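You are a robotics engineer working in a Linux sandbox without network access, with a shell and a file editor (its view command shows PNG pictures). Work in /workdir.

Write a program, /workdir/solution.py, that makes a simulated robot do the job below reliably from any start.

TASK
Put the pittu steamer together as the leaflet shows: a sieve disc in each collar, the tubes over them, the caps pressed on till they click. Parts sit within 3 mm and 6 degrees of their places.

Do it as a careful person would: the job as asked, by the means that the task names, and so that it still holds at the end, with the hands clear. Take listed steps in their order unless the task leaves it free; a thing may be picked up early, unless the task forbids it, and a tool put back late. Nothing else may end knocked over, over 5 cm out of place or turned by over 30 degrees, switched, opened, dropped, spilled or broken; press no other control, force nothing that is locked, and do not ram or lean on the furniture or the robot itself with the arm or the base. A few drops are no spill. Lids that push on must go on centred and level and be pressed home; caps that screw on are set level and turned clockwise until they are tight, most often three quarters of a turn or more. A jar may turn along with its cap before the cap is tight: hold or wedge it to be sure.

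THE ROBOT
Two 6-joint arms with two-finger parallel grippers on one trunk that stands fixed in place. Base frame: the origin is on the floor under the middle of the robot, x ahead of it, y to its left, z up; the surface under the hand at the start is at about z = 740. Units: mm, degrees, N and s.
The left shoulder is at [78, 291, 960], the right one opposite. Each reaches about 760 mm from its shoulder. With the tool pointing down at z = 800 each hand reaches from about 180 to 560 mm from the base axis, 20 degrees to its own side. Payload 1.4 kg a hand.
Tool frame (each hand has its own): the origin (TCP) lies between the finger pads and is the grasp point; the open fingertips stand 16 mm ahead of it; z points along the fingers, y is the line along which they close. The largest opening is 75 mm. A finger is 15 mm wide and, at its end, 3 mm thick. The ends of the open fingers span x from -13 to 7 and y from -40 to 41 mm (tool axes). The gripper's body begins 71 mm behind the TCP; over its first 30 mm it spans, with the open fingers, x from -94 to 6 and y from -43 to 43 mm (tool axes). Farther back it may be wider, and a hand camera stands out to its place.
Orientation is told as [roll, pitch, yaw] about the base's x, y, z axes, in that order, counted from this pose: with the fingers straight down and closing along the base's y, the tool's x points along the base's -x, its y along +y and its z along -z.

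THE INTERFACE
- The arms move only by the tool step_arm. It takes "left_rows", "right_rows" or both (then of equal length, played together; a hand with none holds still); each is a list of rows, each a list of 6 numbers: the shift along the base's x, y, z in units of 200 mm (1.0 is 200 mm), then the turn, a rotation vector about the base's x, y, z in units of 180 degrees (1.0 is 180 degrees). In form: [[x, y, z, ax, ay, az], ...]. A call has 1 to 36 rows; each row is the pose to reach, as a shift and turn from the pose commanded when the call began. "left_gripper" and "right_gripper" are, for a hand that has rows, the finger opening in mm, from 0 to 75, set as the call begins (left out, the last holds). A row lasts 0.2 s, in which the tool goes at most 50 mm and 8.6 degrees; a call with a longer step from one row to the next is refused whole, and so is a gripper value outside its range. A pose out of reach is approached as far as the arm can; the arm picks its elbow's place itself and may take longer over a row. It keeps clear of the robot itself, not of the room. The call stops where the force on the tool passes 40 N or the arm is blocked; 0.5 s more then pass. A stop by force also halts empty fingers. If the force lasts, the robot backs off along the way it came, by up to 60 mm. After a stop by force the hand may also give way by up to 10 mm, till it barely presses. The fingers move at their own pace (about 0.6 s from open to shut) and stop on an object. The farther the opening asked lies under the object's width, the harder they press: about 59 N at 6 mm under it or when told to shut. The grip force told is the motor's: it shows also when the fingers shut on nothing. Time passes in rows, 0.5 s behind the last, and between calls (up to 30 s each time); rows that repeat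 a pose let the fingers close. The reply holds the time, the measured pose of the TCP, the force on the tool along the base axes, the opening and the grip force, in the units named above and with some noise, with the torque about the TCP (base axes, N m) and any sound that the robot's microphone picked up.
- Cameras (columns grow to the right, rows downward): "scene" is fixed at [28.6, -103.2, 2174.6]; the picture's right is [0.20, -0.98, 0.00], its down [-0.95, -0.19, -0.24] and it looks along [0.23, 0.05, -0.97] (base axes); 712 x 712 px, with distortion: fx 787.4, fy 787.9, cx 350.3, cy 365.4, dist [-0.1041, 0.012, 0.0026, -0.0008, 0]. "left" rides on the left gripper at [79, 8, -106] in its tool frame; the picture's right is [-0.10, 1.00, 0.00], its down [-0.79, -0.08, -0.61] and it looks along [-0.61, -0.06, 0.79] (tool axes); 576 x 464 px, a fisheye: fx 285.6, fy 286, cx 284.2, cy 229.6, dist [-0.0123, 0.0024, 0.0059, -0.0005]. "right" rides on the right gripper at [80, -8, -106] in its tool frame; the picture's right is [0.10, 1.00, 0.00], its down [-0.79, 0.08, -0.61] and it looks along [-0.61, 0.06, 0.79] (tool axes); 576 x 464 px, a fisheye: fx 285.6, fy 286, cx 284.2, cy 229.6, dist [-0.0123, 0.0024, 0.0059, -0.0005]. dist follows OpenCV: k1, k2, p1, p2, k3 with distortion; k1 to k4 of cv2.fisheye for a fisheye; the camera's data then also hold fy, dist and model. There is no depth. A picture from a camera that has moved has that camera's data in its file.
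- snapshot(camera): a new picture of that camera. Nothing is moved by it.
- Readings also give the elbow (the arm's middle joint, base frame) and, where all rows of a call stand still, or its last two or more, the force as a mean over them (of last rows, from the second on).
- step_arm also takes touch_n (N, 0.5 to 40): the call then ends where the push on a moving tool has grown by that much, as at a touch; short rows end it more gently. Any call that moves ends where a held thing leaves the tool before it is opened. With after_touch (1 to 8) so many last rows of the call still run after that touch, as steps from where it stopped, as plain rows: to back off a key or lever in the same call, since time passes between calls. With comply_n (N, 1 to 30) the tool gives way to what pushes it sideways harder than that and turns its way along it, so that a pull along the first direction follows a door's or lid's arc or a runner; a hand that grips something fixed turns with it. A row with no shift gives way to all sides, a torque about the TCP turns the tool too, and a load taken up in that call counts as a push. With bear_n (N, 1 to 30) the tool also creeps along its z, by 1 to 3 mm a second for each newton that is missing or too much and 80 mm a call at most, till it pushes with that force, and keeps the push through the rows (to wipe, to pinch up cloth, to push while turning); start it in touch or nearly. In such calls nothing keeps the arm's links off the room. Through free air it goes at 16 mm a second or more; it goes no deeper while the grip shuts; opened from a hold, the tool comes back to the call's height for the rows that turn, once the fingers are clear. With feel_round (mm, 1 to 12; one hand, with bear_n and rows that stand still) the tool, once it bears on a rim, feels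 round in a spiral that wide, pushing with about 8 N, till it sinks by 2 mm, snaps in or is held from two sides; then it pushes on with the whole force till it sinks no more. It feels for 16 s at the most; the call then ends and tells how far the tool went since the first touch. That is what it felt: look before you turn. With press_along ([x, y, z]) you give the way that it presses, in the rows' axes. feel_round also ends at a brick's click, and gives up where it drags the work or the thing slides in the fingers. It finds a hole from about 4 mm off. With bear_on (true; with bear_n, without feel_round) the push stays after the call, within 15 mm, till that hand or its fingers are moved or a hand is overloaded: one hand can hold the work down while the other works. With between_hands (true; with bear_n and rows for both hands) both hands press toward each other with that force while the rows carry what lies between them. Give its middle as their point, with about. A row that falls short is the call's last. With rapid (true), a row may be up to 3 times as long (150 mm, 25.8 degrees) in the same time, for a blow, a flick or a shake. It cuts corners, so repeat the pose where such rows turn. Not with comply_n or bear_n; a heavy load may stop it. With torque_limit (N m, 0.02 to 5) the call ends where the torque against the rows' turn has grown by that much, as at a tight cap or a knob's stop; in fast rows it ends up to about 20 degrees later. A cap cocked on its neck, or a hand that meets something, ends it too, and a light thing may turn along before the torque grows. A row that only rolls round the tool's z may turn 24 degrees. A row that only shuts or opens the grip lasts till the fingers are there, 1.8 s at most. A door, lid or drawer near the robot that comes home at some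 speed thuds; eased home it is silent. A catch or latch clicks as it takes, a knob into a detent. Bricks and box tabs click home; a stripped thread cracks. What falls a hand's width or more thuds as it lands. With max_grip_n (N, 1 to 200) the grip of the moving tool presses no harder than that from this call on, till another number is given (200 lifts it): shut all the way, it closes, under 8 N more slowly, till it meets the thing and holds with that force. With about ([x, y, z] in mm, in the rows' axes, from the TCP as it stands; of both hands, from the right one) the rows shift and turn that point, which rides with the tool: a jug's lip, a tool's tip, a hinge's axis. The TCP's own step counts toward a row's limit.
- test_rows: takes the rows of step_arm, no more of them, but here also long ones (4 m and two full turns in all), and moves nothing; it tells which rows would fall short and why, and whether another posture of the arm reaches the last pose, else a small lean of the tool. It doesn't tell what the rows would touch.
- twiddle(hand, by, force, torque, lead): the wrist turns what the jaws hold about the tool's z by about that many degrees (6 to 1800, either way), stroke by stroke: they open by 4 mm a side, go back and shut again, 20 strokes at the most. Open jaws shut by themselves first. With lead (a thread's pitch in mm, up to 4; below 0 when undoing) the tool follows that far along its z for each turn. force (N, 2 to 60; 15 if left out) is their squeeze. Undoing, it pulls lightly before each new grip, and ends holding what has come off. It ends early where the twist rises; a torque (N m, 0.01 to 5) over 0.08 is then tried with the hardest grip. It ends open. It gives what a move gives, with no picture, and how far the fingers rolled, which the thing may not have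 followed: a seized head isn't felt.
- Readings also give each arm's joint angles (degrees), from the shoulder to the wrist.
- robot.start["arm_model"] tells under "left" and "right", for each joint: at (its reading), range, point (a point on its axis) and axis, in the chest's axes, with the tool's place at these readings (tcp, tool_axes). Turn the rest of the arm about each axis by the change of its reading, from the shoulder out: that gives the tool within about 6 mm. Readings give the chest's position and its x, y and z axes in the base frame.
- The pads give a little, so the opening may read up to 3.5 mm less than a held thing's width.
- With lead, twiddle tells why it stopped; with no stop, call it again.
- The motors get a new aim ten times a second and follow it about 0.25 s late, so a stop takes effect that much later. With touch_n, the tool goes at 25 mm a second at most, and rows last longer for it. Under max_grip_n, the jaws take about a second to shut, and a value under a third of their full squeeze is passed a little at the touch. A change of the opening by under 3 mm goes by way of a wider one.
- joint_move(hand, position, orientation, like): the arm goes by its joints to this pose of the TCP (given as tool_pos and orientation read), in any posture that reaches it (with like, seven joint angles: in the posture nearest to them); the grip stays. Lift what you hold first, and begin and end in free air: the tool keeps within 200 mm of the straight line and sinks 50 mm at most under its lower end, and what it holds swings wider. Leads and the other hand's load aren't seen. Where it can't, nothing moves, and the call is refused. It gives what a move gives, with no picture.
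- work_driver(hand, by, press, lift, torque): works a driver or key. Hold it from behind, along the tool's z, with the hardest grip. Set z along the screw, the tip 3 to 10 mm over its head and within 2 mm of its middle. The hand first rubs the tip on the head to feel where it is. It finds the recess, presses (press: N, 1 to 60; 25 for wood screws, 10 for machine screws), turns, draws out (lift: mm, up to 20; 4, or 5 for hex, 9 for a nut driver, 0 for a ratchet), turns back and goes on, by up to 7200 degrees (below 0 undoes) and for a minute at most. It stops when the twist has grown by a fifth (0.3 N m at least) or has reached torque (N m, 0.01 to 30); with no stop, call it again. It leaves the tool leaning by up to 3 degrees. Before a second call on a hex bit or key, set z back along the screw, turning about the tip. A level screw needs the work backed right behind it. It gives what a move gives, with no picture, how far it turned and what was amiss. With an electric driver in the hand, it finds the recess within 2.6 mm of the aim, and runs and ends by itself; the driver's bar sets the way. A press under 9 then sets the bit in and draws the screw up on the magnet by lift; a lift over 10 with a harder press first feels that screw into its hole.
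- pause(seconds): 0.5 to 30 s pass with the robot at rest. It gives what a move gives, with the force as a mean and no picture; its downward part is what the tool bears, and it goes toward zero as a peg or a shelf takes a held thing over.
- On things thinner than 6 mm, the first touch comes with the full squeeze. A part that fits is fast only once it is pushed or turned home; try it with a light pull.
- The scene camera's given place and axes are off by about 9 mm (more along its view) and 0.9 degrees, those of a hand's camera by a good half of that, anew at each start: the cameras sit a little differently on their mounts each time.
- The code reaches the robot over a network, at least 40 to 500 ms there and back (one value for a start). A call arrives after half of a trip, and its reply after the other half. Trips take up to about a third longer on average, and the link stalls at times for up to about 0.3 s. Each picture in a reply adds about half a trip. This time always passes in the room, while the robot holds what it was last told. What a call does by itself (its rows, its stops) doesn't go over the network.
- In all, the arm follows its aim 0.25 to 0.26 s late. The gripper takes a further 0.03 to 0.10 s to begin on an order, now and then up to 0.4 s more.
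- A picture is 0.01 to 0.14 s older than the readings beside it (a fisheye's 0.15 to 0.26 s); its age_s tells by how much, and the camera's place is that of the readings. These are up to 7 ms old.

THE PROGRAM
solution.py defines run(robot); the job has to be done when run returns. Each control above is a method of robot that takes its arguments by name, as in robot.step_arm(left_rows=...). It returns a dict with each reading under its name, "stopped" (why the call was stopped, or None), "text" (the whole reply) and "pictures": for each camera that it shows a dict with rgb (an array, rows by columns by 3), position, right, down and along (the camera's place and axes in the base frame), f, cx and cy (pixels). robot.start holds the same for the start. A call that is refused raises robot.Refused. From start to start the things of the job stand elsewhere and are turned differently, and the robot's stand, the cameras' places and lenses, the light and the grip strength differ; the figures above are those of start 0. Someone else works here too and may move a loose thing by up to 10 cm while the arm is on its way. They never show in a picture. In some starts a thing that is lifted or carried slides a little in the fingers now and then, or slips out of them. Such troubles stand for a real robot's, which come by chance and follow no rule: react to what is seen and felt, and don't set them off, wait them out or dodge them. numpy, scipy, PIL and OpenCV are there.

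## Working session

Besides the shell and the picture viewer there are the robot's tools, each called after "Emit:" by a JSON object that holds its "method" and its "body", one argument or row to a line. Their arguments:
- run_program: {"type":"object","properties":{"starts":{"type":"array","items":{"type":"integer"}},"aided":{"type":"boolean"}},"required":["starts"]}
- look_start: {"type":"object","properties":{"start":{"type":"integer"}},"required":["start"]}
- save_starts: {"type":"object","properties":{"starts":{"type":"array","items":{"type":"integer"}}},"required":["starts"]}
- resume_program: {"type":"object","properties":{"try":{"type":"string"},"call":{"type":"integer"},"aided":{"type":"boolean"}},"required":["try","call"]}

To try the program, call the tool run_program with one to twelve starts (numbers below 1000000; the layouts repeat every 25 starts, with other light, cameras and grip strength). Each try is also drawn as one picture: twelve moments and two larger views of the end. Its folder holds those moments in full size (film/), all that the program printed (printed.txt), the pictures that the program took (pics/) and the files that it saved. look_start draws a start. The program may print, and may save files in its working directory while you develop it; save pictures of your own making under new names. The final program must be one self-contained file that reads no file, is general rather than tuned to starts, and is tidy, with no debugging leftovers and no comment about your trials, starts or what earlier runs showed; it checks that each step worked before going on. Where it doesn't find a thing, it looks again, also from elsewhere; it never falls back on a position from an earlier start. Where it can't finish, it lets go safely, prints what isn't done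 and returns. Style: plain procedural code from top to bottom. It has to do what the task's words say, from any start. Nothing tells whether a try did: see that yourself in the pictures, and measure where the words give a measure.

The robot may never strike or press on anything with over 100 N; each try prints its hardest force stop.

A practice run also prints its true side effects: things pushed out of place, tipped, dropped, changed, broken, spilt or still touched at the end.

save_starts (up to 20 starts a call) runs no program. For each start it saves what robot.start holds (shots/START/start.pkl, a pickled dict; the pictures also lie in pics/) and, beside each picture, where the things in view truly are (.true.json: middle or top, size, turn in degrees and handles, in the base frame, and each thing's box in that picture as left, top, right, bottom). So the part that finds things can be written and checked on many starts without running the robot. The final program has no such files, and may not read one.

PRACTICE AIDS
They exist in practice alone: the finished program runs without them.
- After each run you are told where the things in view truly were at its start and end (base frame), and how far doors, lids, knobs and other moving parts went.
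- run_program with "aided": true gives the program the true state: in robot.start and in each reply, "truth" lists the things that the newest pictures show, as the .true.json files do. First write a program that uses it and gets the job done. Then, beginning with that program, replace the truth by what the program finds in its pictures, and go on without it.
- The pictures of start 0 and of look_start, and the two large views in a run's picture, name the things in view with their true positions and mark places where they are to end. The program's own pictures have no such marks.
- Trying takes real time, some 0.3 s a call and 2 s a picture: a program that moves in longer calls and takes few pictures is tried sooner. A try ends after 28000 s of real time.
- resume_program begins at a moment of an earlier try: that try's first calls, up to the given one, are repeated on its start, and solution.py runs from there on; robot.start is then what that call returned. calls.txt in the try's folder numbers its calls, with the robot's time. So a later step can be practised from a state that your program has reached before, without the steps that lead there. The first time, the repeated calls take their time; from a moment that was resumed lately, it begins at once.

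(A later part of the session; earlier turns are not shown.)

Emit:
{"method": "run_program", "body": {
  "starts": [20350,31401,42728,53904,64155,75581,86732,97009,108262,219413,320666,431847]
}}

```text
start 20350: the program ran to its end; ended at 769 s after 293 calls; force stops 0; side effects: none; picture: runs/029_start20350/film.png
truly, at the start (base frame, mm): steamer pot middle [484.0, 94.0, 781.0], turned 72.0 degrees; three-collar lid middle [617.0, 360.0, 753.0], turned 13.0 degrees; sieve disc middle [317.0, -1.0, 751.0], turned -108.0 degrees; steaming tube middle [506.0, -122.0, 802.0], turned 75.0 degrees; sieve disc middle [370.0, 428.0, 751.0], turned 12.0 degrees; steaming tube middle [536.0, -407.0, 802.0], turned -111.0 degrees; sieve disc middle [278.0, 225.0, 751.0], turned 114.0 degrees; steaming tube middle [396.0, -238.0, 802.0], turned 79.0 degrees; tube cap middle [287.0, -294.0, 755.0], turned 127.0 degrees; tube cap middle [367.0, -120.0, 755.0], turned -166.0 degrees; tube cap middle [403.0, -366.0, 755.0], turned -146.0 degrees; stove wick middle [310.0, -624.0, 774.0], turned -90.0 degrees; stove wick middle [350.0, -624.0, 774.0], turned -90.0 degrees; wide pierced sleeve middle [445.0, -545.0, 778.0], turned -90.0 degrees; stove wick middle [310.0, -660.0, 774.0], turned -90.0 degrees; stove wick middle [350.0, -660.0, 774.0], turned -90.0 degrees
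truly, at the end (base frame, mm): steamer pot middle [442.0, 11.0, 781.0], turned 63.0 degrees; three-collar lid middle [443.0, 10.0, 827.0], turned -37.0 degrees; steaming tube middle [392.0, 17.0, 887.0], turned 98.0 degrees; steaming tube middle [463.0, -37.0, 887.0], turned -25.0 degrees; steaming tube middle [474.0, 51.0, 887.0], turned 109.0 degrees; tube cap middle [392.0, 17.0, 953.0], turned 104.0 degrees; tube cap middle [474.0, 51.0, 953.0], turned 177.0 degrees; tube cap middle [463.0, -37.0, 953.0], turned -102.0 degrees; wide pierced sleeve middle [445.0, -545.0, 778.0], turned -90.0 degrees; stove wick middle [310.0, -624.0, 774.0], turned -90.0 degrees; stove wick middle [350.0, -624.0, 774.0], turned -90.0 degrees; stove wick middle [310.0, -660.0, 774.0], turned -90.0 degrees; stove wick middle [350.0, -660.0, 774.0], turned -90.0 degrees; wick block middle [330.0, -660.0, 753.0], turned -90.0 degrees
The steamer is put together.

start 31401: the program ran to its end; ended at 742 s after 294 calls; force stops 0; side effects: none; picture: runs/029_start31401/film.png
truly, at the start (base frame, mm): steamer pot middle [533.0, -38.0, 781.0], turned -91.0 degrees; three-collar lid middle [562.0, 203.0, 753.0], turned -74.0 degrees; sieve disc middle [331.0, 266.0, 751.0], turned 176.0 degrees; steaming tube middle [468.0, -433.0, 802.0], turned -169.0 degrees; sieve disc middle [357.0, 77.0, 751.0], turned -170.0 degrees; steaming tube middle [664.0, -230.0, 802.0], turned -155.0 degrees; sieve disc middle [407.0, 248.0, 751.0], turned -101.0 degrees; steaming tube middle [368.0, -194.0, 802.0], turned 105.0 degrees; tube cap middle [522.0, -189.0, 755.0], turned -102.0 degrees; tube cap middle [558.0, -325.0, 755.0], turned 79.0 degrees; tube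 cap middle [376.0, -421.0, 755.0], turned -96.0 degrees; stove wick middle [360.0, -674.0, 774.0], turned -90.0 degrees; stove wick middle [400.0, -674.0, 774.0], turned -90.0 degrees; wide pierced sleeve middle [495.0, -595.0, 778.0], turned -90.0 degrees; stove wick middle [360.0, -710.0, 774.0], turned -90.0 degrees; stove wick middle [400.0, -710.0, 774.0], turned -90.0 degrees
truly, at the end (base frame, mm): steamer pot middle [406.0, -53.0, 781.0], turned -83.0 degrees; three-collar lid middle [406.0, -53.0, 827.0], turned -106.0 degrees; sieve disc middle [393.0, -2.0, 846.0], turned 161.0 degrees; steaming tube middle [456.0, -68.0, 887.0], turned -120.0 degrees; sieve disc middle [457.0, -68.0, 846.0], turned -155.0 degrees; steaming tube middle [370.0, -89.0, 887.0], turned -127.0 degrees; sieve disc middle [369.0, -89.0, 846.0], turned -145.0 degrees; steaming tube middle [393.0, -3.0, 887.0], turned 87.0 degrees; tube cap middle [393.0, -3.0, 953.0], turned -74.0 degrees; tube cap middle [370.0, -89.0, 953.0], turned 116.0 degrees; tube cap middle [456.0, -68.0, 953.0], turned -45.0 degrees; wide pierced sleeve middle [495.0, -595.0, 778.0], turned -90.0 degrees; stove wick middle [360.0, -674.0, 774.0], turned -90.0 degrees
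The steamer is put together.

start 42728: the program ran to its end; ended at 3612 s after 1538 calls; force stops 0; side effects: none; picture: runs/029_start42728/film.png
truly, at the start (base frame, mm): steamer pot middle [504.0, -51.0, 781.0], turned 84.0 degrees; three-collar lid middle [481.0, 332.0, 753.0], turned 95.0 degrees; sieve disc middle [295.0, 159.0, 751.0], turned -50.0 degrees; steaming tube middle [520.0, -250.0, 802.0], turned -14.0 degrees; sieve disc middle [283.0, -8.0, 751.0], turned -178.0 degrees; steaming tube middle [421.0, -309.0, 802.0], turned 1.0 degrees; sieve disc middle [495.0, 169.0, 751.0], turned 121.0 degrees; steaming tube middle [535.0, -366.0, 802.0], turned -111.0 degrees; tube cap middle [335.0, -103.0, 755.0], turned 163.0 degrees; tube cap middle [427.0, -220.0, 755.0], turned -111.0 degrees; tube cap middle [298.0, -298.0, 755.0], turned 26.0 degrees
truly, at the end (base frame, mm): steamer pot middle [415.0, 18.0, 781.0], turned 87.0 degrees; three-collar lid middle [416.0, 19.0, 827.0], turned 71.0 degrees; steaming tube middle [425.0, -32.0, 887.0], turned 46.0 degrees; steaming tube middle [455.0, 53.0, 887.0], turned 40.0 degrees; steaming tube middle [374.0, 41.0, 891.0], turned 9.0 degrees; tube cap middle [455.0, 53.0, 953.0], turned 176.0 degrees; tube cap middle [425.0, -32.0, 953.0], turned -98.0 degrees; tube cap middle [487.0, -311.0, 755.0], turned -42.0 degrees; wide pierced sleeve middle [445.0, -545.0, 778.0], turned -90.0 degrees; stove wick middle [310.0, -624.0, 774.0], turned -90.0 degrees; stove wick middle [350.0, -624.0, 774.0], turned -90.0 degrees; stove wick middle [310.0, -660.0, 774.0], turned -90.0 degrees; stove wick middle [350.0, -660.0, 774.0], turned -90.0 degrees; wick block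 middle [330.0, -660.0, 753.0], turned -90.0 degrees
Not in place: cap

start 53904: the program ran to its end; ended at 772 s after 316 calls; force stops 0; side effects: none; picture: runs/029_start53904/film.png
truly, at the start (base frame, mm): steamer pot middle [541.0, -10.0, 781.0], turned -95.0 degrees; three-collar lid middle [538.0, 237.0, 753.0], turned 12.0 degrees; sieve disc middle [314.0, 67.0, 751.0], turned 78.0 degrees; steaming tube middle [603.0, -184.0, 802.0], turned -89.0 degrees; sieve disc middle [353.0, 196.0, 751.0], turned -83.0 degrees; steaming tube middle [619.0, -304.0, 802.0], turned 40.0 degrees; sieve disc middle [364.0, 288.0, 751.0], turned 22.0 degrees; steaming tube middle [503.0, -282.0, 802.0], turned -22.0 degrees; tube cap middle [516.0, -193.0, 755.0], turned 81.0 degrees; tube cap middle [385.0, -84.0, 755.0], turned -3.0 degrees; tube cap middle [386.0, -181.0, 755.0], turned 28.0 degrees; stove wick middle [360.0, -624.0, 774.0], turned -90.0 degrees; stove wick middle [400.0, -624.0, 774.0], turned -90.0 degrees; stove wick middle [360.0, -660.0, 774.0], turned -90.0 degrees; wide pierced sleeve middle [495.0, -545.0, 778.0], turned -90.0 degrees; stove wick middle [400.0, -660.0, 774.0], turned -90.0 degrees
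truly, at the end (base frame, mm): steamer pot middle [397.0, -34.0, 781.0], turned -89.0 degrees; three-collar lid middle [397.0, -36.0, 827.0], turned -45.0 degrees; sieve disc middle [348.0, -23.0, 846.0], turned 93.0 degrees; steaming tube middle [411.0, -86.0, 887.0], turned -32.0 degrees; sieve disc middle [433.0, 1.0, 846.0], turned -102.0 degrees; steaming tube middle [348.0, -22.0, 887.0], turned 84.0 degrees; sieve disc middle [411.0, -86.0, 846.0], turned -23.0 degrees; steaming tube middle [433.0, 1.0, 887.0], turned 14.0 degrees; tube cap middle [433.0, 1.0, 953.0], turned 106.0 degrees; tube cap middle [411.0, -86.0, 953.0], turned -6.0 degrees; tube cap middle [348.0, -22.0, 953.0], turned 52.0 degrees; stove wick middle [360.0, -624.0, 774.0], turned -90.0 degrees; wide pierced sleeve middle [495.0, -545.0, 778.0], turned -90.0 degrees; stove wick middle [400.0, -624.0, 774.0], turned -90.0 degrees; stove wick middle [360.0, -660.0, 774.0], turned -90.0 degrees; stove wick middle [400.0, -660.0, 774.0], turned -90.0 degrees
The steamer is put together.

start 64155: the program ran to its end; ended at 830 s after 328 calls; force stops 0; side effects: none; picture: runs/029_start64155/film.png
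truly, at the start (base frame, mm): steamer pot middle [495.0, -75.0, 781.0], turned 101.0 degrees; three-collar lid middle [472.0, 253.0, 753.0], turned -165.0 degrees; sieve disc middle [310.0, -67.0, 751.0], turned 88.0 degrees; steaming tube middle [615.0, -376.0, 802.0], turned -164.0 degrees; sieve disc middle [308.0, 184.0, 751.0], turned -33.0 degrees; steaming tube middle [486.0, -347.0, 802.0], turned 74.0 degrees; sieve disc middle [424.0, 85.0, 751.0], turned -118.0 degrees; steaming tube middle [547.0, -244.0, 802.0], turned -92.0 degrees; tube cap middle [308.0, 62.0, 755.0], turned -44.0 degrees; tube cap middle [340.0, -267.0, 755.0], turned 3.0 degrees; tube cap middle [404.0, -483.0, 755.0], turned -83.0 degrees; stove wick middle [310.0, -674.0, 774.0], turned -90.0 degrees; stove wick middle [350.0, -674.0, 774.0], turned -90.0 degrees; wide pierced sleeve middle [445.0, -595.0, 778.0], turned -90.0 degrees; stove wick middle [310.0, -710.0, 774.0], turned -90.0 degrees; stove wick middle [350.0, -710.0, 774.0], turned -90.0 degrees
truly, at the end (base frame, mm): steamer pot middle [439.0, -49.0, 781.0], turned 109.0 degrees; three-collar lid middle [440.0, -49.0, 827.0], turned 137.0 degrees; sieve disc middle [404.0, -86.0, 846.0], turned 36.0 degrees; steaming tube middle [403.0, -87.0, 887.0], turned -126.0 degrees; steaming tube middle [424.0, 2.0, 887.0], turned 113.0 degrees; sieve disc middle [424.0, 1.0, 846.0], turned -147.0 degrees; steaming tube middle [490.0, -61.0, 887.0], turned -70.0 degrees; tube cap middle [490.0, -61.0, 953.0], turned -71.0 degrees; tube cap middle [403.0, -87.0, 953.0], turned 28.0 degrees; tube cap middle [424.0, 2.0, 953.0], turned -17.0 degrees; wide pierced sleeve middle [445.0, -595.0, 778.0], turned -90.0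 degrees; stove wick middle [310.0, -674.0, 774.0], turned -90.0 degrees; stove wick middle [350.0, -674.0, 774.0], turned -90.0 degrees
The steamer is put together.

start 75581: the program ran to its end; ended at 725 s after 302 calls; force stops 0; side effects: none; picture: runs/029_start75581/film.png
truly, at the start (base frame, mm): steamer pot middle [540.0, -28.0, 781.0], turned -94.0 degrees; three-collar lid middle [595.0, 292.0, 753.0], turned -85.0 degrees; sieve disc middle [369.0, 58.0, 751.0], turned -36.0 degrees; steaming tube middle [649.0, -213.0, 802.0], turned 166.0 degrees; sieve disc middle [431.0, 156.0, 751.0], turned 104.0 degrees; steaming tube middle [608.0, -400.0, 802.0], turned -1.0 degrees; sieve disc middle [442.0, 382.0, 751.0], turned 29.0 degrees; steaming tube middle [507.0, -198.0, 802.0], turned 165.0 degrees; tube cap middle [385.0, -357.0, 755.0], turned -156.0 degrees; tube cap middle [399.0, -252.0, 755.0], turned -128.0 degrees; tube cap middle [521.0, -376.0, 755.0], turned -106.0 degrees; stove wick middle [410.0, -624.0, 774.0], turned -90.0 degrees; stove wick middle [410.0, -660.0, 774.0], turned -90.0 degrees; stove wick middle [450.0, -624.0, 774.0], turned -90.0 degrees; stove wick middle [450.0, -660.0, 774.0], turned -90.0 degrees; stove wick middle [410.0, -696.0, 774.0], turned -90.0 degrees
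truly, at the end (base frame, mm): steamer pot middle [453.0, -39.0, 781.0], turned -108.0 degrees; three-collar lid middle [453.0, -40.0, 827.0], turned -103.0 degrees; sieve disc middle [438.0, 9.0, 846.0], turned -35.0 degrees; steaming tube middle [416.0, -78.0, 887.0], turned -150.0 degrees; sieve disc middle [504.0, -52.0, 846.0], turned 87.0 degrees; steaming tube middle [438.0, 11.0, 887.0], turned 49.0 degrees; sieve disc middle [417.0, -78.0, 846.0], turned -30.0 degrees; steaming tube middle [503.0, -52.0, 887.0], turned -176.0 degrees; tube cap middle [438.0, 11.0, 953.0], turned -107.0 degrees; tube cap middle [503.0, -52.0, 953.0], turned -107.0 degrees; tube cap middle [416.0, -78.0, 953.0], turned -64.0 degrees; stove wick middle [410.0, -624.0, 774.0], turned -90.0 degrees; stove wick middle [450.0, -624.0, 774.0], turned -90.0 degrees; wide pierced sleeve middle [545.0, -545.0, 778.0], turned -90.0 degrees
The steamer is put together.

start 86732: the program ran to its end; ended at 846 s after 304 calls; force stops 0; side effects: none; picture: runs/029_start86732/film.png
truly, at the start (base frame, mm): steamer pot middle [618.0, -44.0, 781.0], turned -106.0 degrees; three-collar lid middle [654.0, 267.0, 753.0], turned 11.0 degrees; sieve disc middle [492.0, 148.0, 751.0], turned 108.0 degrees; steaming tube middle [681.0, -266.0, 802.0], turned 116.0 degrees; sieve disc middle [406.0, 86.0, 751.0], turned 19.0 degrees; steaming tube middle [791.0, -380.0, 802.0], turned -35.0 degrees; sieve disc middle [437.0, 231.0, 751.0], turned 20.0 degrees; steaming tube middle [454.0, -321.0, 802.0], turned 33.0 degrees; tube cap middle [413.0, -121.0, 755.0], turned 29.0 degrees; tube cap middle [582.0, -225.0, 755.0], turned 94.0 degrees; tube cap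 middle [560.0, -440.0, 755.0], turned 59.0 degrees; stove wick middle [460.0, -674.0, 774.0], turned -90.0 degrees; stove wick middle [460.0, -710.0, 774.0], turned -90.0 degrees; stove wick middle [500.0, -674.0, 774.0], turned -90.0 degrees; wick block middle [480.0, -710.0, 753.0], turned -90.0 degrees; stove wick middle [500.0, -710.0, 774.0], turned -90.0 degrees
truly, at the end (base frame, mm): steamer pot middle [496.0, -9.0, 781.0], turned -115.0 degrees; three-collar lid middle [497.0, -9.0, 827.0], turned -36.0 degrees; steaming tube middle [518.0, -57.0, 887.0], turned 160.0 degrees; steaming tube middle [445.0, -3.0, 887.0], turned -32.0 degrees; steaming tube middle [528.0, 33.0, 887.0], turned 72.0 degrees; tube cap middle [528.0, 33.0, 953.0], turned 29.0 degrees; tube cap middle [445.0, -3.0, 953.0], turned 123.0 degrees; tube cap middle [518.0, -57.0, 953.0], turned 103.0 degrees
The steamer is put together.

start 97009: the program ran to its end; ended at 873 s after 320 calls; force stops 0; side effects: none; picture: runs/029_start97009/film.png
truly, at the start (base frame, mm): steamer pot middle [609.0, -66.0, 781.0], turned -82.0 degrees; three-collar lid middle [608.0, 234.0, 753.0], turned -94.0 degrees; sieve disc middle [388.0, 47.0, 751.0], turned 133.0 degrees; steaming tube middle [566.0, -240.0, 802.0], turned 125.0 degrees; sieve disc middle [442.0, 261.0, 751.0], turned -3.0 degrees; steaming tube middle [744.0, -340.0, 802.0], turned -50.0 degrees; sieve disc middle [403.0, 380.0, 751.0], turned 26.0 degrees; steaming tube middle [673.0, -448.0, 802.0], turned 65.0 degrees; tube cap middle [390.0, -70.0, 755.0], turned -105.0 degrees; tube cap middle [457.0, -282.0, 755.0], turned -62.0 degrees; tube cap middle [486.0, -459.0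, 755.0], turned 80.0 degrees; stove wick middle [410.0, -674.0, 774.0], turned -90.0 degrees; stove wick middle [450.0, -674.0, 774.0], turned -90.0 degrees; stove wick middle [410.0, -710.0, 774.0], turned -90.0 degrees; wide pierced sleeve middle [545.0, -595.0, 778.0], turned -90.0 degrees; stove wick middle [450.0, -710.0, 774.0], turned -90.0 degrees
truly, at the end (base frame, mm): steamer pot middle [445.0, -69.0, 781.0], turned -94.0 degrees; three-collar lid middle [445.0, -70.0, 827.0], turned -104.0 degrees; sieve disc middle [495.0, -83.0, 846.0], turned 149.0 degrees; steaming tube middle [496.0, -82.0, 887.0], turned 145.0 degrees; sieve disc middle [409.0, -108.0, 846.0], turned -47.0 degrees; steaming tube middle [408.0, -108.0, 887.0], turned 22.0 degrees; sieve disc middle [430.0, -20.0, 846.0], turned -28.0 degrees; steaming tube middle [430.0, -20.0, 887.0], turned 75.0 degrees; tube cap middle [496.0, -82.0, 953.0], turned -113.0 degrees; tube cap middle [430.0, -20.0, 953.0], turned -27.0 degrees; tube cap middle [408.0, -108.0, 953.0], turned 129.0 degrees
The steamer is put together.

start 108262: the program ran to its end; ended at 668 s after 257 calls; force stops 0; side effects: none; picture: runs/029_start108262/film.png
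truly, at the start (base frame, mm): steamer pot middle [465.0, -69.0, 781.0], turned -66.0 degrees; three-collar lid middle [484.0, 231.0, 753.0], turned -107.0 degrees; sieve disc middle [278.0, -33.0, 751.0], turned 111.0 degrees; steaming tube middle [544.0, -272.0, 802.0], turned 89.0 degrees; sieve disc middle [304.0, 155.0, 751.0], turned 125.0 degrees; steaming tube middle [606.0, -371.0, 802.0], turned -112.0 degrees; sieve disc middle [405.0, 402.0, 751.0], turned -55.0 degrees; steaming tube middle [344.0, -432.0, 802.0], turned -41.0 degrees; tube cap middle [476.0, -438.0, 755.0], turned -18.0 degrees; tube cap middle [276.0, -135.0, 755.0], turned 125.0 degrees; tube cap middle [389.0, -303.0, 755.0], turned 12.0 degrees; stove wick middle [310.0, -674.0, 774.0], turned -90.0 degrees; stove wick middle [350.0, -674.0, 774.0], turned -90.0 degrees; wide pierced sleeve middle [445.0, -595.0, 778.0], turned -90.0 degrees; stove wick middle [310.0, -710.0, 774.0], turned -90.0 degrees; stove wick middle [350.0, -710.0, 774.0], turned -90.0 degrees
truly, at the end (base frame, mm): steamer pot middle [465.0, -68.0, 781.0], turned -66.0 degrees; three-collar lid middle [466.0, -68.0, 827.0], turned -162.0 degrees; sieve disc middle [500.0, -30.0, 846.0], turned 72.0 degrees; steaming tube middle [481.0, -119.0, 887.0], turned 149.0 degrees; sieve disc middle [481.0, -118.0, 846.0], turned 86.0 degrees; steaming tube middle [415.0, -58.0, 887.0], turned -70.0 degrees; sieve disc middle [414.0, -57.0, 846.0], turned -117.0 degrees; steaming tube middle [501.0, -30.0, 887.0], turned 16.0 degrees; tube cap middle [501.0, -30.0, 953.0], turned 32.0 degrees; tube cap middle [415.0, -58.0, 953.0], turned 82.0 degrees; tube cap middle [481.0, -119.0, 953.0], turned 36.0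 degrees; wide pierced sleeve middle [445.0, -595.0, 778.0], turned -90.0 degrees; stove wick middle [310.0, -674.0, 774.0], turned -90.0 degrees; stove wick middle [350.0, -674.0, 774.0], turned -90.0 degrees
The steamer is put together.

start 219413: the program ran to its end; ended at 687 s after 286 calls; force stops 0; side effects: none; picture: runs/029_start219413/film.png
truly, at the start (base frame, mm): steamer pot middle [422.0, -32.0, 781.0], turned 76.0 degrees; three-collar lid middle [566.0, 280.0, 753.0], turned -14.0 degrees; sieve disc middle [629.0, -1.0, 751.0], turned -12.0 degrees; steaming tube middle [505.0, -237.0, 802.0], turned 174.0 degrees; sieve disc middle [406.0, 342.0, 751.0], turned 52.0 degrees; steaming tube middle [617.0, -390.0, 802.0], turned 72.0 degrees; sieve disc middle [377.0, 163.0, 751.0], turned 45.0 degrees; steaming tube middle [402.0, -310.0, 802.0], turned -105.0 degrees; tube cap middle [594.0, -86.0, 755.0], turned 45.0 degrees; tube cap middle [608.0, -288.0, 755.0], turned -158.0 degrees; tube cap middle [442.0, -404.0, 755.0], turned -26.0 degrees; stove wick middle [360.0, -674.0, 774.0], turned -90.0 degrees; stove wick middle [400.0, -674.0, 774.0], turned -90.0 degrees; wide pierced sleeve middle [495.0, -595.0, 778.0], turned -90.0 degrees; stove wick middle [360.0, -710.0, 774.0], turned -90.0 degrees; stove wick middle [400.0, -710.0, 774.0], turned -90.0 degrees
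truly, at the end (base frame, mm): steamer pot middle [422.0, -32.0, 781.0], turned 76.0 degrees; three-collar lid middle [422.0, -33.0, 827.0], turned -43.0 degrees; sieve disc middle [372.0, -22.0, 846.0], turned -30.0 degrees; steaming tube middle [437.0, -82.0, 887.0], turned -124.0 degrees; sieve disc middle [438.0, -83.0, 846.0], turned 0.0 degrees; steaming tube middle [372.0, -21.0, 887.0], turned 123.0 degrees; sieve disc middle [457.0, 6.0, 846.0], turned 32.0 degrees; steaming tube middle [457.0, 5.0, 887.0], turned -66.0 degrees; tube cap middle [372.0, -21.0, 953.0], turned 45.0 degrees; tube cap middle [457.0, 5.0, 953.0], turned -121.0 degrees; tube cap middle [437.0, -82.0, 953.0], turned 19.0 degrees; wide pierced sleeve middle [495.0, -595.0, 778.0], turned -90.0 degrees; stove wick middle [360.0, -674.0, 774.0], turned -90.0 degrees
The steamer is put together.

start 320666: the program ran to its end; ended at 867 s after 321 calls; force stops 0; side effects: none; picture: runs/029_start320666/film.png
truly, at the start (base frame, mm): steamer pot middle [502.0, -120.0, 781.0], turned 8.0 degrees; three-collar lid middle [533.0, 116.0, 753.0], turned -2.0 degrees; sieve disc middle [372.0, 273.0, 751.0], turned -13.0 degrees; steaming tube middle [360.0, -475.0, 802.0], turned -113.0 degrees; sieve disc middle [343.0, 64.0, 751.0], turned 150.0 degrees; steaming tube middle [535.0, -534.0, 802.0], turned -140.0 degrees; sieve disc middle [356.0, -47.0, 751.0], turned -98.0 degrees; steaming tube middle [307.0, -136.0, 802.0], turned 3.0 degrees; tube cap middle [551.0, -296.0, 755.0], turned -124.0 degrees; tube cap middle [341.0, -354.0, 755.0], turned -13.0 degrees; tube cap middle [258.0, -462.0, 755.0], turned 66.0 degrees
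truly, at the end (base frame, mm): steamer pot middle [414.0, -47.0, 781.0], turned 24.0 degrees; three-collar lid middle [414.0, -48.0, 827.0], turned -25.0 degrees; sieve disc middle [444.0, -91.0, 846.0], turned -53.0 degrees; steaming tube middle [435.0, -1.0, 887.0], turned -44.0 degrees; sieve disc middle [363.0, -53.0, 846.0], turned 161.0 degrees; steaming tube middle [363.0, -52.0, 887.0], turned -54.0 degrees; sieve disc middle [436.0, 0.0, 846.0], turned -87.0 degrees; steaming tube middle [443.0, -90.0, 887.0], turned 64.0 degrees; tube cap middle [435.0, -1.0, 953.0], turned -86.0 degrees; tube cap middle [443.0, -90.0, 953.0], turned 27.0 degrees; tube cap middle [363.0, -52.0, 953.0], turned 178.0 degrees
The steamer is put together.

start 431847: the program ran to its end; ended at 820 s after 335 calls; force stops 0; side effects: none; picture: runs/029_start431847/film.png
truly, at the start (base frame, mm): steamer pot middle [571.0, -41.0, 781.0], turned 95.0 degrees; three-collar lid middle [583.0, 260.0, 753.0], turned 88.0 degrees; sieve disc middle [425.0, 79.0, 751.0], turned -94.0 degrees; steaming tube middle [636.0, -256.0, 802.0], turned -34.0 degrees; sieve disc middle [384.0, -25.0, 751.0], turned 2.0 degrees; steaming tube middle [807.0, -377.0, 802.0], turned -115.0 degrees; sieve disc middle [404.0, 332.0, 751.0], turned -45.0 degrees; steaming tube middle [534.0, -271.0, 802.0], turned -18.0 degrees; tube cap middle [406.0, -176.0, 755.0], turned -156.0 degrees; tube cap middle [580.0, -372.0, 755.0], turned -105.0 degrees; tube cap middle [396.0, -313.0, 755.0], turned -15.0 degrees; stove wick middle [410.0, -674.0, 774.0], turned -90.0 degrees; stove wick middle [450.0, -674.0, 774.0], turned -90.0 degrees; stove wick middle [410.0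, -710.0, 774.0], turned -90.0 degrees; stove wick middle [450.0, -710.0, 774.0], turned -90.0 degrees; wick block middle [430.0, -710.0, 753.0], turned -90.0 degrees
truly, at the end (base frame, mm): steamer pot middle [477.0, -39.0, 781.0], turned 137.0 degrees; three-collar lid middle [477.0, -40.0, 827.0], turned 80.0 degrees; steaming tube middle [495.0, -88.0, 887.0], turned 7.0 degrees; steaming tube middle [425.0, -31.0, 887.0], turned -112.0 degrees; steaming tube middle [510.0, 1.0, 887.0], turned 13.0 degrees; tube cap middle [510.0, 1.0, 953.0], turned -142.0 degrees; tube cap middle [495.0, -88.0, 953.0], turned -71.0 degrees; tube cap middle [425.0, -31.0, 953.0], turned 24.0 degrees
The steamer is put together.
```

```bash
cd /workdir; ls; ls versions | tail -5; ls runs/029_start42728 | head -30; wc -l runs/029_start42728/dev.txt; wc -l src/*
```

```text
__pycache__
build.sh
dev
pics
runs
shots
solution.py
src
src_v1
src_v2
src_v3
src_v4
src_v5
src_v6
start0
tools
versions
view
v022.py
v023.py
v024.py
v025.py
v027_final.py
calls.txt
dev.txt
film
film.png
log.pkl
map.png
maps.npz
o008.jpg
o010.jpg
o012.jpg
o013.jpg
o015.jpg
o018.jpg
o020.jpg
o022.jpg
o023.jpg
o025.jpg
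o027.jpg
o030.jpg
o032.jpg
o035.jpg
o037.jpg
o044.jpg
o047.jpg
o049.jpg
o051.jpg
o054.jpg
o056.jpg
o058.jpg
o067.jpg
2327 runs/029_start42728/dev.txt
   366 src/1_geometry.py
   497 src/2_vision.py
    90 src/3_job.py
   124 src/4_motion.py
   357 src/5_planner.py
   274 src/6_survey.py
   253 src/7_handling.py
    86 src/8_main.py
  2047 total
```

```bash
cd /workdir; cp versions/v027_final.py solution.py; cat src/7_handling*; cat src/8_main*
```

```text
# ---------------------------------------------------------------- picking and placing

SEARCH = np.vstack([np.zeros((2, 2)), 1.2 * circle(np.radians(144 * np.arange(5)))[:, :2],
                    2.4 * circle(np.radians(160 * np.arange(9)))[:, :2]])
SHOULDER = np.eye(6)[1]
EMPTY = 2.0


def travel(job, arm, pose, opening=None):
    """Takes the tool to pose by a clear way. Returns whether it got there."""
    goal = joints_for(arm, pose)
    way = None if goal is None else route(job, arm, goal, max(arm["opening"], opening or 0))
    return way is not None and not glide(job, arm, way, opening=opening)


def slide(job, arm, poses, speed=15.0, free=True):
    """Moves the tool in straight lines through poses, as far as they are in reach. Returns whether all went well."""
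    postures = [true_joints(arm)]
    for start, end in zip([tool_pose(arm), *poses], poses):
        step = step_between(start, end)
        shares = np.linspace(0, 1, int(norm(step[:3]) / 12) + 2)[1:]
        postures += [joints_for(arm, nudge(start, step * share)) for share in shares]
    return not glide(job, arm, [joints for joints in postures if joints is not None], speed, free=free)


def take_hold(job, plan):
    """Notes that the part now rides in the fingers, which have drawn it to their middle."""
    arm, part = plan["arm"], plan["part"]
    pose = inv(tool_pose(arm)) @ part["pose"]
    pose[1, 3] = -plan["grip"]["at"][1]
    part.update(pose=pose, arm=arm, seat=None, done=False)
    arm.update(held=part, plan=plan)
    forget(job, part, slack_of(part, 1.5))


def put_in_seat(job, part, seat):
    """Notes that the held part now stands in seat or lies on the table, and ties its estimate to what bears it."""
    parent, pose, effect = seat[0], part_pose(part), part_effect(job, part)
    if part["arm"]["plan"]["tip"] < FALLEN:
        pose = shift(*((*pose[:2, 3], TABLE) if parent is None else seat_place(seat))) @ turn(2, yaw_of(pose))
    part["arm"]["held"] = None
    part.update(pose=pose, arm=None, seat=parent and seat, done=parent is not None, trust=1)
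    tie = np.eye(len(job["spread"]))
    if parent is None:
        tie[states(part)] = effect * np.array([[1], [1], [0], [0], [0], [0]])
    else:
        tie[states(part)] = lever(parent["pose"][:3, 3], pose[:3, 3]) @ part_effect(job, parent)
    job["spread"] = tie @ job["spread"] @ tie.T
    job["spread"][states(part), states(part)] += slack_of(part, 1.0 if parent else 2.0) + np.eye(6) * 1e-3


def still_held(job, arm, beside=()):
    """Checks that the fingers are not empty, and looks for their part and those beside. Returns the picture or None."""
    if arm["held"] is not None and arm["opening"] < EMPTY:
        log("  LOST from the hand", arm["held"]["kind"], arm["opening"])  #dev
        give_up(arm["held"])
    return arm["held"] and observe(job, arm["hand"], [arm["held"], *beside])


def pick(job, plan):
    """Grips the part and lifts it. Returns whether it is in the hand."""
    arm, part, grip, grasp = plan["arm"], plan["part"], plan["grip"], plan["grasp"]
    back = shift(0, 0, -grip["back"])
    if not travel(job, arm, part["pose"] @ grasp @ back, grip["open"]):
        return False
    part["trust"], expected = 0, part["pose"][:3, 3]
    shot = observe(job, arm["hand"], [part])
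    if not part["found"] or norm(part["pose"][:3, 3] - expected) > 18:
        discover(job, shot)
        return False
    if slide(job, arm, [part["pose"] @ grasp @ back, part["pose"] @ grasp]):
        part["trust"] = 1
        observe(job, arm["hand"], [part])
        joints = joints_for(arm, part["pose"] @ grasp)
        if (part["found"] is not False or "tips" in grip) and joints is not None:
            settle(job, arm, joints, UP * grip["ahead"], 1.3)
            set_jaws(job, arm, 0)
    log("  gripped", arm["opening"], step_between(part["pose"] @ grasp, tool_pose(arm)))  #dev
    if arm["opening"] < EMPTY or abs(arm["opening"] - grip["width"]) > 3.5:
        set_jaws(job, arm, grip["open"])
        slide(job, arm, [tool_pose(arm) @ back])
        return False
    take_hold(job, plan)
    slide(job, arm, [shift(0, 0, LIFT) @ tool_pose(arm)])
    return bool(still_held(job, arm))


def tool_over(arm, place, yaw):
    """The tool pose that has the held part over this place, as it is to be let go."""
    return tool_at(arm["plan"]["release"] @ present_hold(arm), shift(*place), yaw)


def height_over(part, seat):
    """How far the held part is from being all the way down."""
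    return part_pose(part)[2, 3] - part["arm"]["plan"]["release"][2, 3] - seat_place(seat)[2]


def landing(arm, joints, goal):
    """Brings the held part to the height of goal by the shoulder alone.

    Returns that posture, the shift that is then left to goal, and the shift that a degree of each joint makes.
    """
    for _ in range(3):
        foot = (tool_pose(arm, joints) @ arm["held"]["pose"])[:3, 3]
        moves = jacobian(arm["hand"], links(arm["hand"], true_base(arm), joints), foot)[:3]
        joints = joints + SHOULDER * (goal[2] - foot[2]) / moves[2, 1]
    return joints, goal - foot, moves


def line_up(job, arm, goal, yaw):
    """Hovers the held part where the shoulder alone lowers it upright onto goal; the wrist makes the fine steps."""
    part, entry = arm["held"], joints_for(arm, tool_over(arm, goal, yaw))
    if entry is None:
        return False
    hover = landing(arm, entry, goal + UP * 8)[0]
    for attempt in range(14):
        now = true_joints(arm)
        landed, off, moves = landing(arm, now, goal)
        trim = np.zeros(6)
        trim[[1, 3, 4]] = np.linalg.solve(moves[:, [1, 3, 4]], off)
        tilt, trimmed_tilt = (tilt_of(tool_pose(arm, joints) @ part["pose"]) for joints in (landed, landed + trim))
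        gap, within = part_pose(part)[2, 3] - goal[2], 0.55 + 0.03 * attempt
        log("  line", attempt, off[:2], "gap", round(gap, 1), "tilt", round(tilt, 2), round(trimmed_tilt, 2), level=2)  #dev
        if 2 < gap < 15 and norm(off[:2]) < within and tilt < 1.2:
            break
        if 3 < gap < 15 and trimmed_tilt < 0.9 + 0.02 * attempt:
            joints = now + trim * (1 - SHOULDER) * (abs(trim) * norm(moves[:2], axis=0) > 0.6 * within)
        else:
            joints = np.where(abs(hover - now) > (0.08, 0.3, 0.15, 0.1, 0.1, 0.3), hover, now)
        if glide(job, arm, [joints]):
            return False
    return True


def bear_down(job, arm, force):
    """Bears straight down on the held part with this force (N)."""
    frames = links(arm["hand"], nominal_base(arm["hand"]), arm["read"])
    middle = carry(frames[-1], UP * arm["plan"]["grip"]["ahead"])
    command = at_ease(arm) + torques(arm["hand"], frames, middle, force) / STIFFNESS
    send(job, arm, [*np.linspace(arm["command"], command, 4)[1:], command, command])


def press_home(job, arm, seat):
    """Lowers the held part all the way and presses on it, on a cap till it clicks. Returns whether it is home."""
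    part = arm["held"]
    slide(job, arm, [shift(0, 0, -height_over(part, seat) - 3) @ tool_pose(arm)], 5, free=False)
    needs_click = part["kind"] == "cap" and seat[0] is not None
    for force in (6, 10, 14, 19, 25) if needs_click else (5, 9):
        bear_down(job, arm, force)
        log("  pushed", force, part_pose(part)[:3, 3] - seat_place(seat), job["clicked"])  #dev
        home = job["clicked"] if needs_click else height_over(part, seat) < 2.8
        if home:
            break
    bear_down(job, arm, 2)
    return home


def find_seat(job, arm, seat, yaw):
    """Lowers the held part onto the rim of its seat, a little aside each time, till it goes in and all the way home."""
    part = arm["held"]
    depth = STEPS[part["kind"]]["depth"]
    if not slide(job, arm, [tool_over(arm, seat_place(seat) + UP * (depth + 10), yaw)], 12):
        return False
    for offset in SEARCH:
        if not still_held(job, arm, [seat[0]]) or False in (part["found"], seat[0]["found"]):
            return False
        goal = seat_place(seat) + (*offset, depth)
        if not line_up(job, arm, goal, yaw):
            return False
        if glide(job, arm, [landing(arm, true_joints(arm), goal - UP * 10)[0]], 4, free=False):
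            return False
        log("  tapped", offset, part_pose(part)[:3, 3] - seat_place(seat))  #dev
        if height_over(part, seat) > depth - 2.0:
            glide(job, arm, [landing(arm, true_joints(arm), goal + UP * 9)[0]], 6, free=False)
        elif press_home(job, arm, seat):
            return True
        else:
            slide(job, arm, [shift(0, 0, depth + 9 - height_over(part, seat)) @ tool_pose(arm)], 6, free=False)
    return False


def sits_right(job, shot, part):
    """Checks in the picture that the part is in its seat; where not, its estimate becomes what the picture shows."""
    part["done"] = False
    fit = locate(job, shot, part, 2.0)
    log("  sits", part["kind"], step_between(part["pose"], fit["pose"]) if fit else fit, level=1 if fit is not None else 4)  #dev
    if fit:
        off = step_between(part["pose"], fit["pose"])
        off = np.maximum(abs(off) - 1.5 * np.sqrt(np.diag(fit["noise"])), 0) * np.sign(off)
        if norm(off[:2]) > 2.5 or off[2] > 2.2 or norm(off[3:5]) > STEPS[part["kind"]]["askew"]:
            part["pose"] = fit["pose"]
            job["spread"][states(part), states(part)] += slack_of(part, 0.7)
            return False
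    if fit is False and part["kind"] == "disc":
        give_up(part)
    part["done"] = fit is not False
    return part["done"]


def arrive(job, plan):
    """Brings the held part over its seat. Returns whether both are seen, and under a tube the disc is in place."""
    arm, part, seat = plan["arm"], plan["part"], plan["seat"]
    there = travel(job, arm, tool_over(arm, seat_place(seat) + UP * height_of_arrival(part, seat), plan["yaw"]))
    if not there and arm["opening"] > EMPTY:
        job["barred"].append(seat_place(seat))
    parents = stack_of(seat[0])[:1]
    for parent in parents:
        parent["trust"] = 0
    shot = still_held(job, arm, parents)
    if not (there and shot):
        return False
    look_again(job, arm, [part, *parents])
    if any(each["found"] is False or each["pose"] is None for each in [part, *parents] if parents):
        return False
    return all(sits_right(job, shot, disc) for disc in seated(job, "disc")
               if part["kind"] == "tube" and norm(seat_place(disc["seat"]) - seat_place(seat)) < 20)


def set_down(job, plan):
    """Takes the held part from over its seat to where it is let go. Returns whether it got there.

    A spot on the table where the part meets something first is barred.
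    """
    arm, seat, tipped = plan["arm"], plan["seat"], 0 < plan["tip"] < FALLEN
    if seat[0] is not None:
        return find_seat(job, arm, seat, plan["yaw"])
    slide(job, arm, [tool_over(arm, seat_place(seat) + UP * (0 if tipped else 8), plan["yaw"])], 12)
    if tipped or press_home(job, arm, seat) or height_over(plan["part"], seat) < 7:
        return True
    job["barred"].append(seat_place(seat))
    return False


def deliver(job, plan):
    """Sets the held part in its seat and lets go. Returns whether it sits there."""
    arm, part, seat = plan["arm"], plan["part"], plan["seat"]
    parent, job["clicked"] = seat[0], False
    if not arrive(job, plan):
        return False
    if not set_down(job, plan):
        slide(job, arm, [shift(0, 0, LIFT) @ tool_pose(arm)])
        still_held(job, arm)
        return False
    put_in_seat(job, part, seat)
    set_jaws(job, arm, plan["grip"]["open"])
    slide(job, arm, [tool_pose(arm) @ shift(0, 0, -plan["grip"]["back"])])
    part["moves"] += 1
    shot = observe(job, arm["hand"], [parent or part])
    if parent is None:
        return part["found"] is not False
    return job["clicked"] or part["moves"] > 6 or sits_right(job, shot, part)


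# ---------------------------------------------------------------- the job

def park(job):
    """Draws the arms back, out of the scene camera's view of the table."""
    for arm in job["arms"].values():
        if abs(arm["read"] - REST).max() > 10:
            travel(job, arm, tool_pose(arm, REST + arm["error"][JOINTS]))


def sought(job):
    """The missing parts that are still worth a search, and the steamer's lid if it was not seen where it belongs."""
    return ([part for part in missing(job) if len(part["hunts"]) < 4]
            + [lid for lid in seated(job, "lid") if lid["trust"] < 0])


def search(job, shots, thorough):
    """Looks round from the empty hands while something is sought, and at last hunts for it in all the pictures."""
    for hand, arm in job["arms"].items():
        for view in VIEWS:
            for rise in (0, 40, 80) if (thorough or sought(job)) and arm["held"] is None else ():
                pose = shift(0, 0, rise) @ view_pose(hand, view)
                joints = joints_for(arm, pose)
                roomy = joints is not None and clearance(job, arm, joints[None], 75)[0] > ROOMY
                if roomy and travel(job, arm, pose, 75):
                    shots += [look_over(job, camera) for camera in [hand] + ["scene"] * (view is VIEWS[2])]
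                    break
        park(job)
    for part in sought(job):
        if part["pose"] is None:
            hunt(job, shots, part, FALLS[part["kind"]])


def take_stock(job, thorough):
    """Clears the view, checks where everything stands, and looks for what is missing."""
    park(job)
    shot = look_over(job, "scene")
    for disc in seated(job, "disc"):
        if all(gap_beside(tube, disc["pose"][:2, 3], 0) > 0 for tube in known(job, "tube")):
            sits_right(job, shot, disc)
    search(job, [shot], thorough)


def assemble(job):
    """Seats the parts in the leaflet's order, one move at a time.

    Where there is no move to make it looks round again, and then goes closer to the map's clutter, which is drawn wide.
    """
    idle = 0
    for _ in range(60):
        take_stock(job, idle == 1)
        if next_kind(job) is None or idle > 3:
            return
        job["leeway"] = 9.0 * max(idle - 1, 0)
        plan = plan_next(job) if known(job, "pot") else NO_PLAN
        log_plan(plan)  #dev
        idle = idle + 1 if plan is NO_PLAN else 0
        if idle:
            continue
        arm, part = plan["arm"], plan["part"]
        if not ((arm["held"] is part or pick(job, plan)) and deliver(job, plan)):
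            log("FAILED", part["kind"])  #dev
            part["failed"].append((arm["hand"], plan["lean"]))
            if len(part["failed"]) % 3 == 2 and part["arm"] is None and part["seat"] is None:
                give_up(part)


def empty_hands(job):
    """Sets down whatever is still held and draws the arms back."""
    for arm in job["arms"].values():
        for _ in range(3):
            plan = NO_PLAN if arm["held"] is None else plan_aside(job, arm["held"])
            if plan is not NO_PLAN:
                deliver(job, plan)
    park(job)


def run(robot):
    job = begin(robot)
    survey(job)
    dump_map(job)  #dev
    assemble(job)
    empty_hands(job)
    undone = [part["kind"] for part in job["parts"][1:] if not part["done"]]
    print("Not in place: " + ", ".join(undone) if undone else "The steamer is put together.")
```

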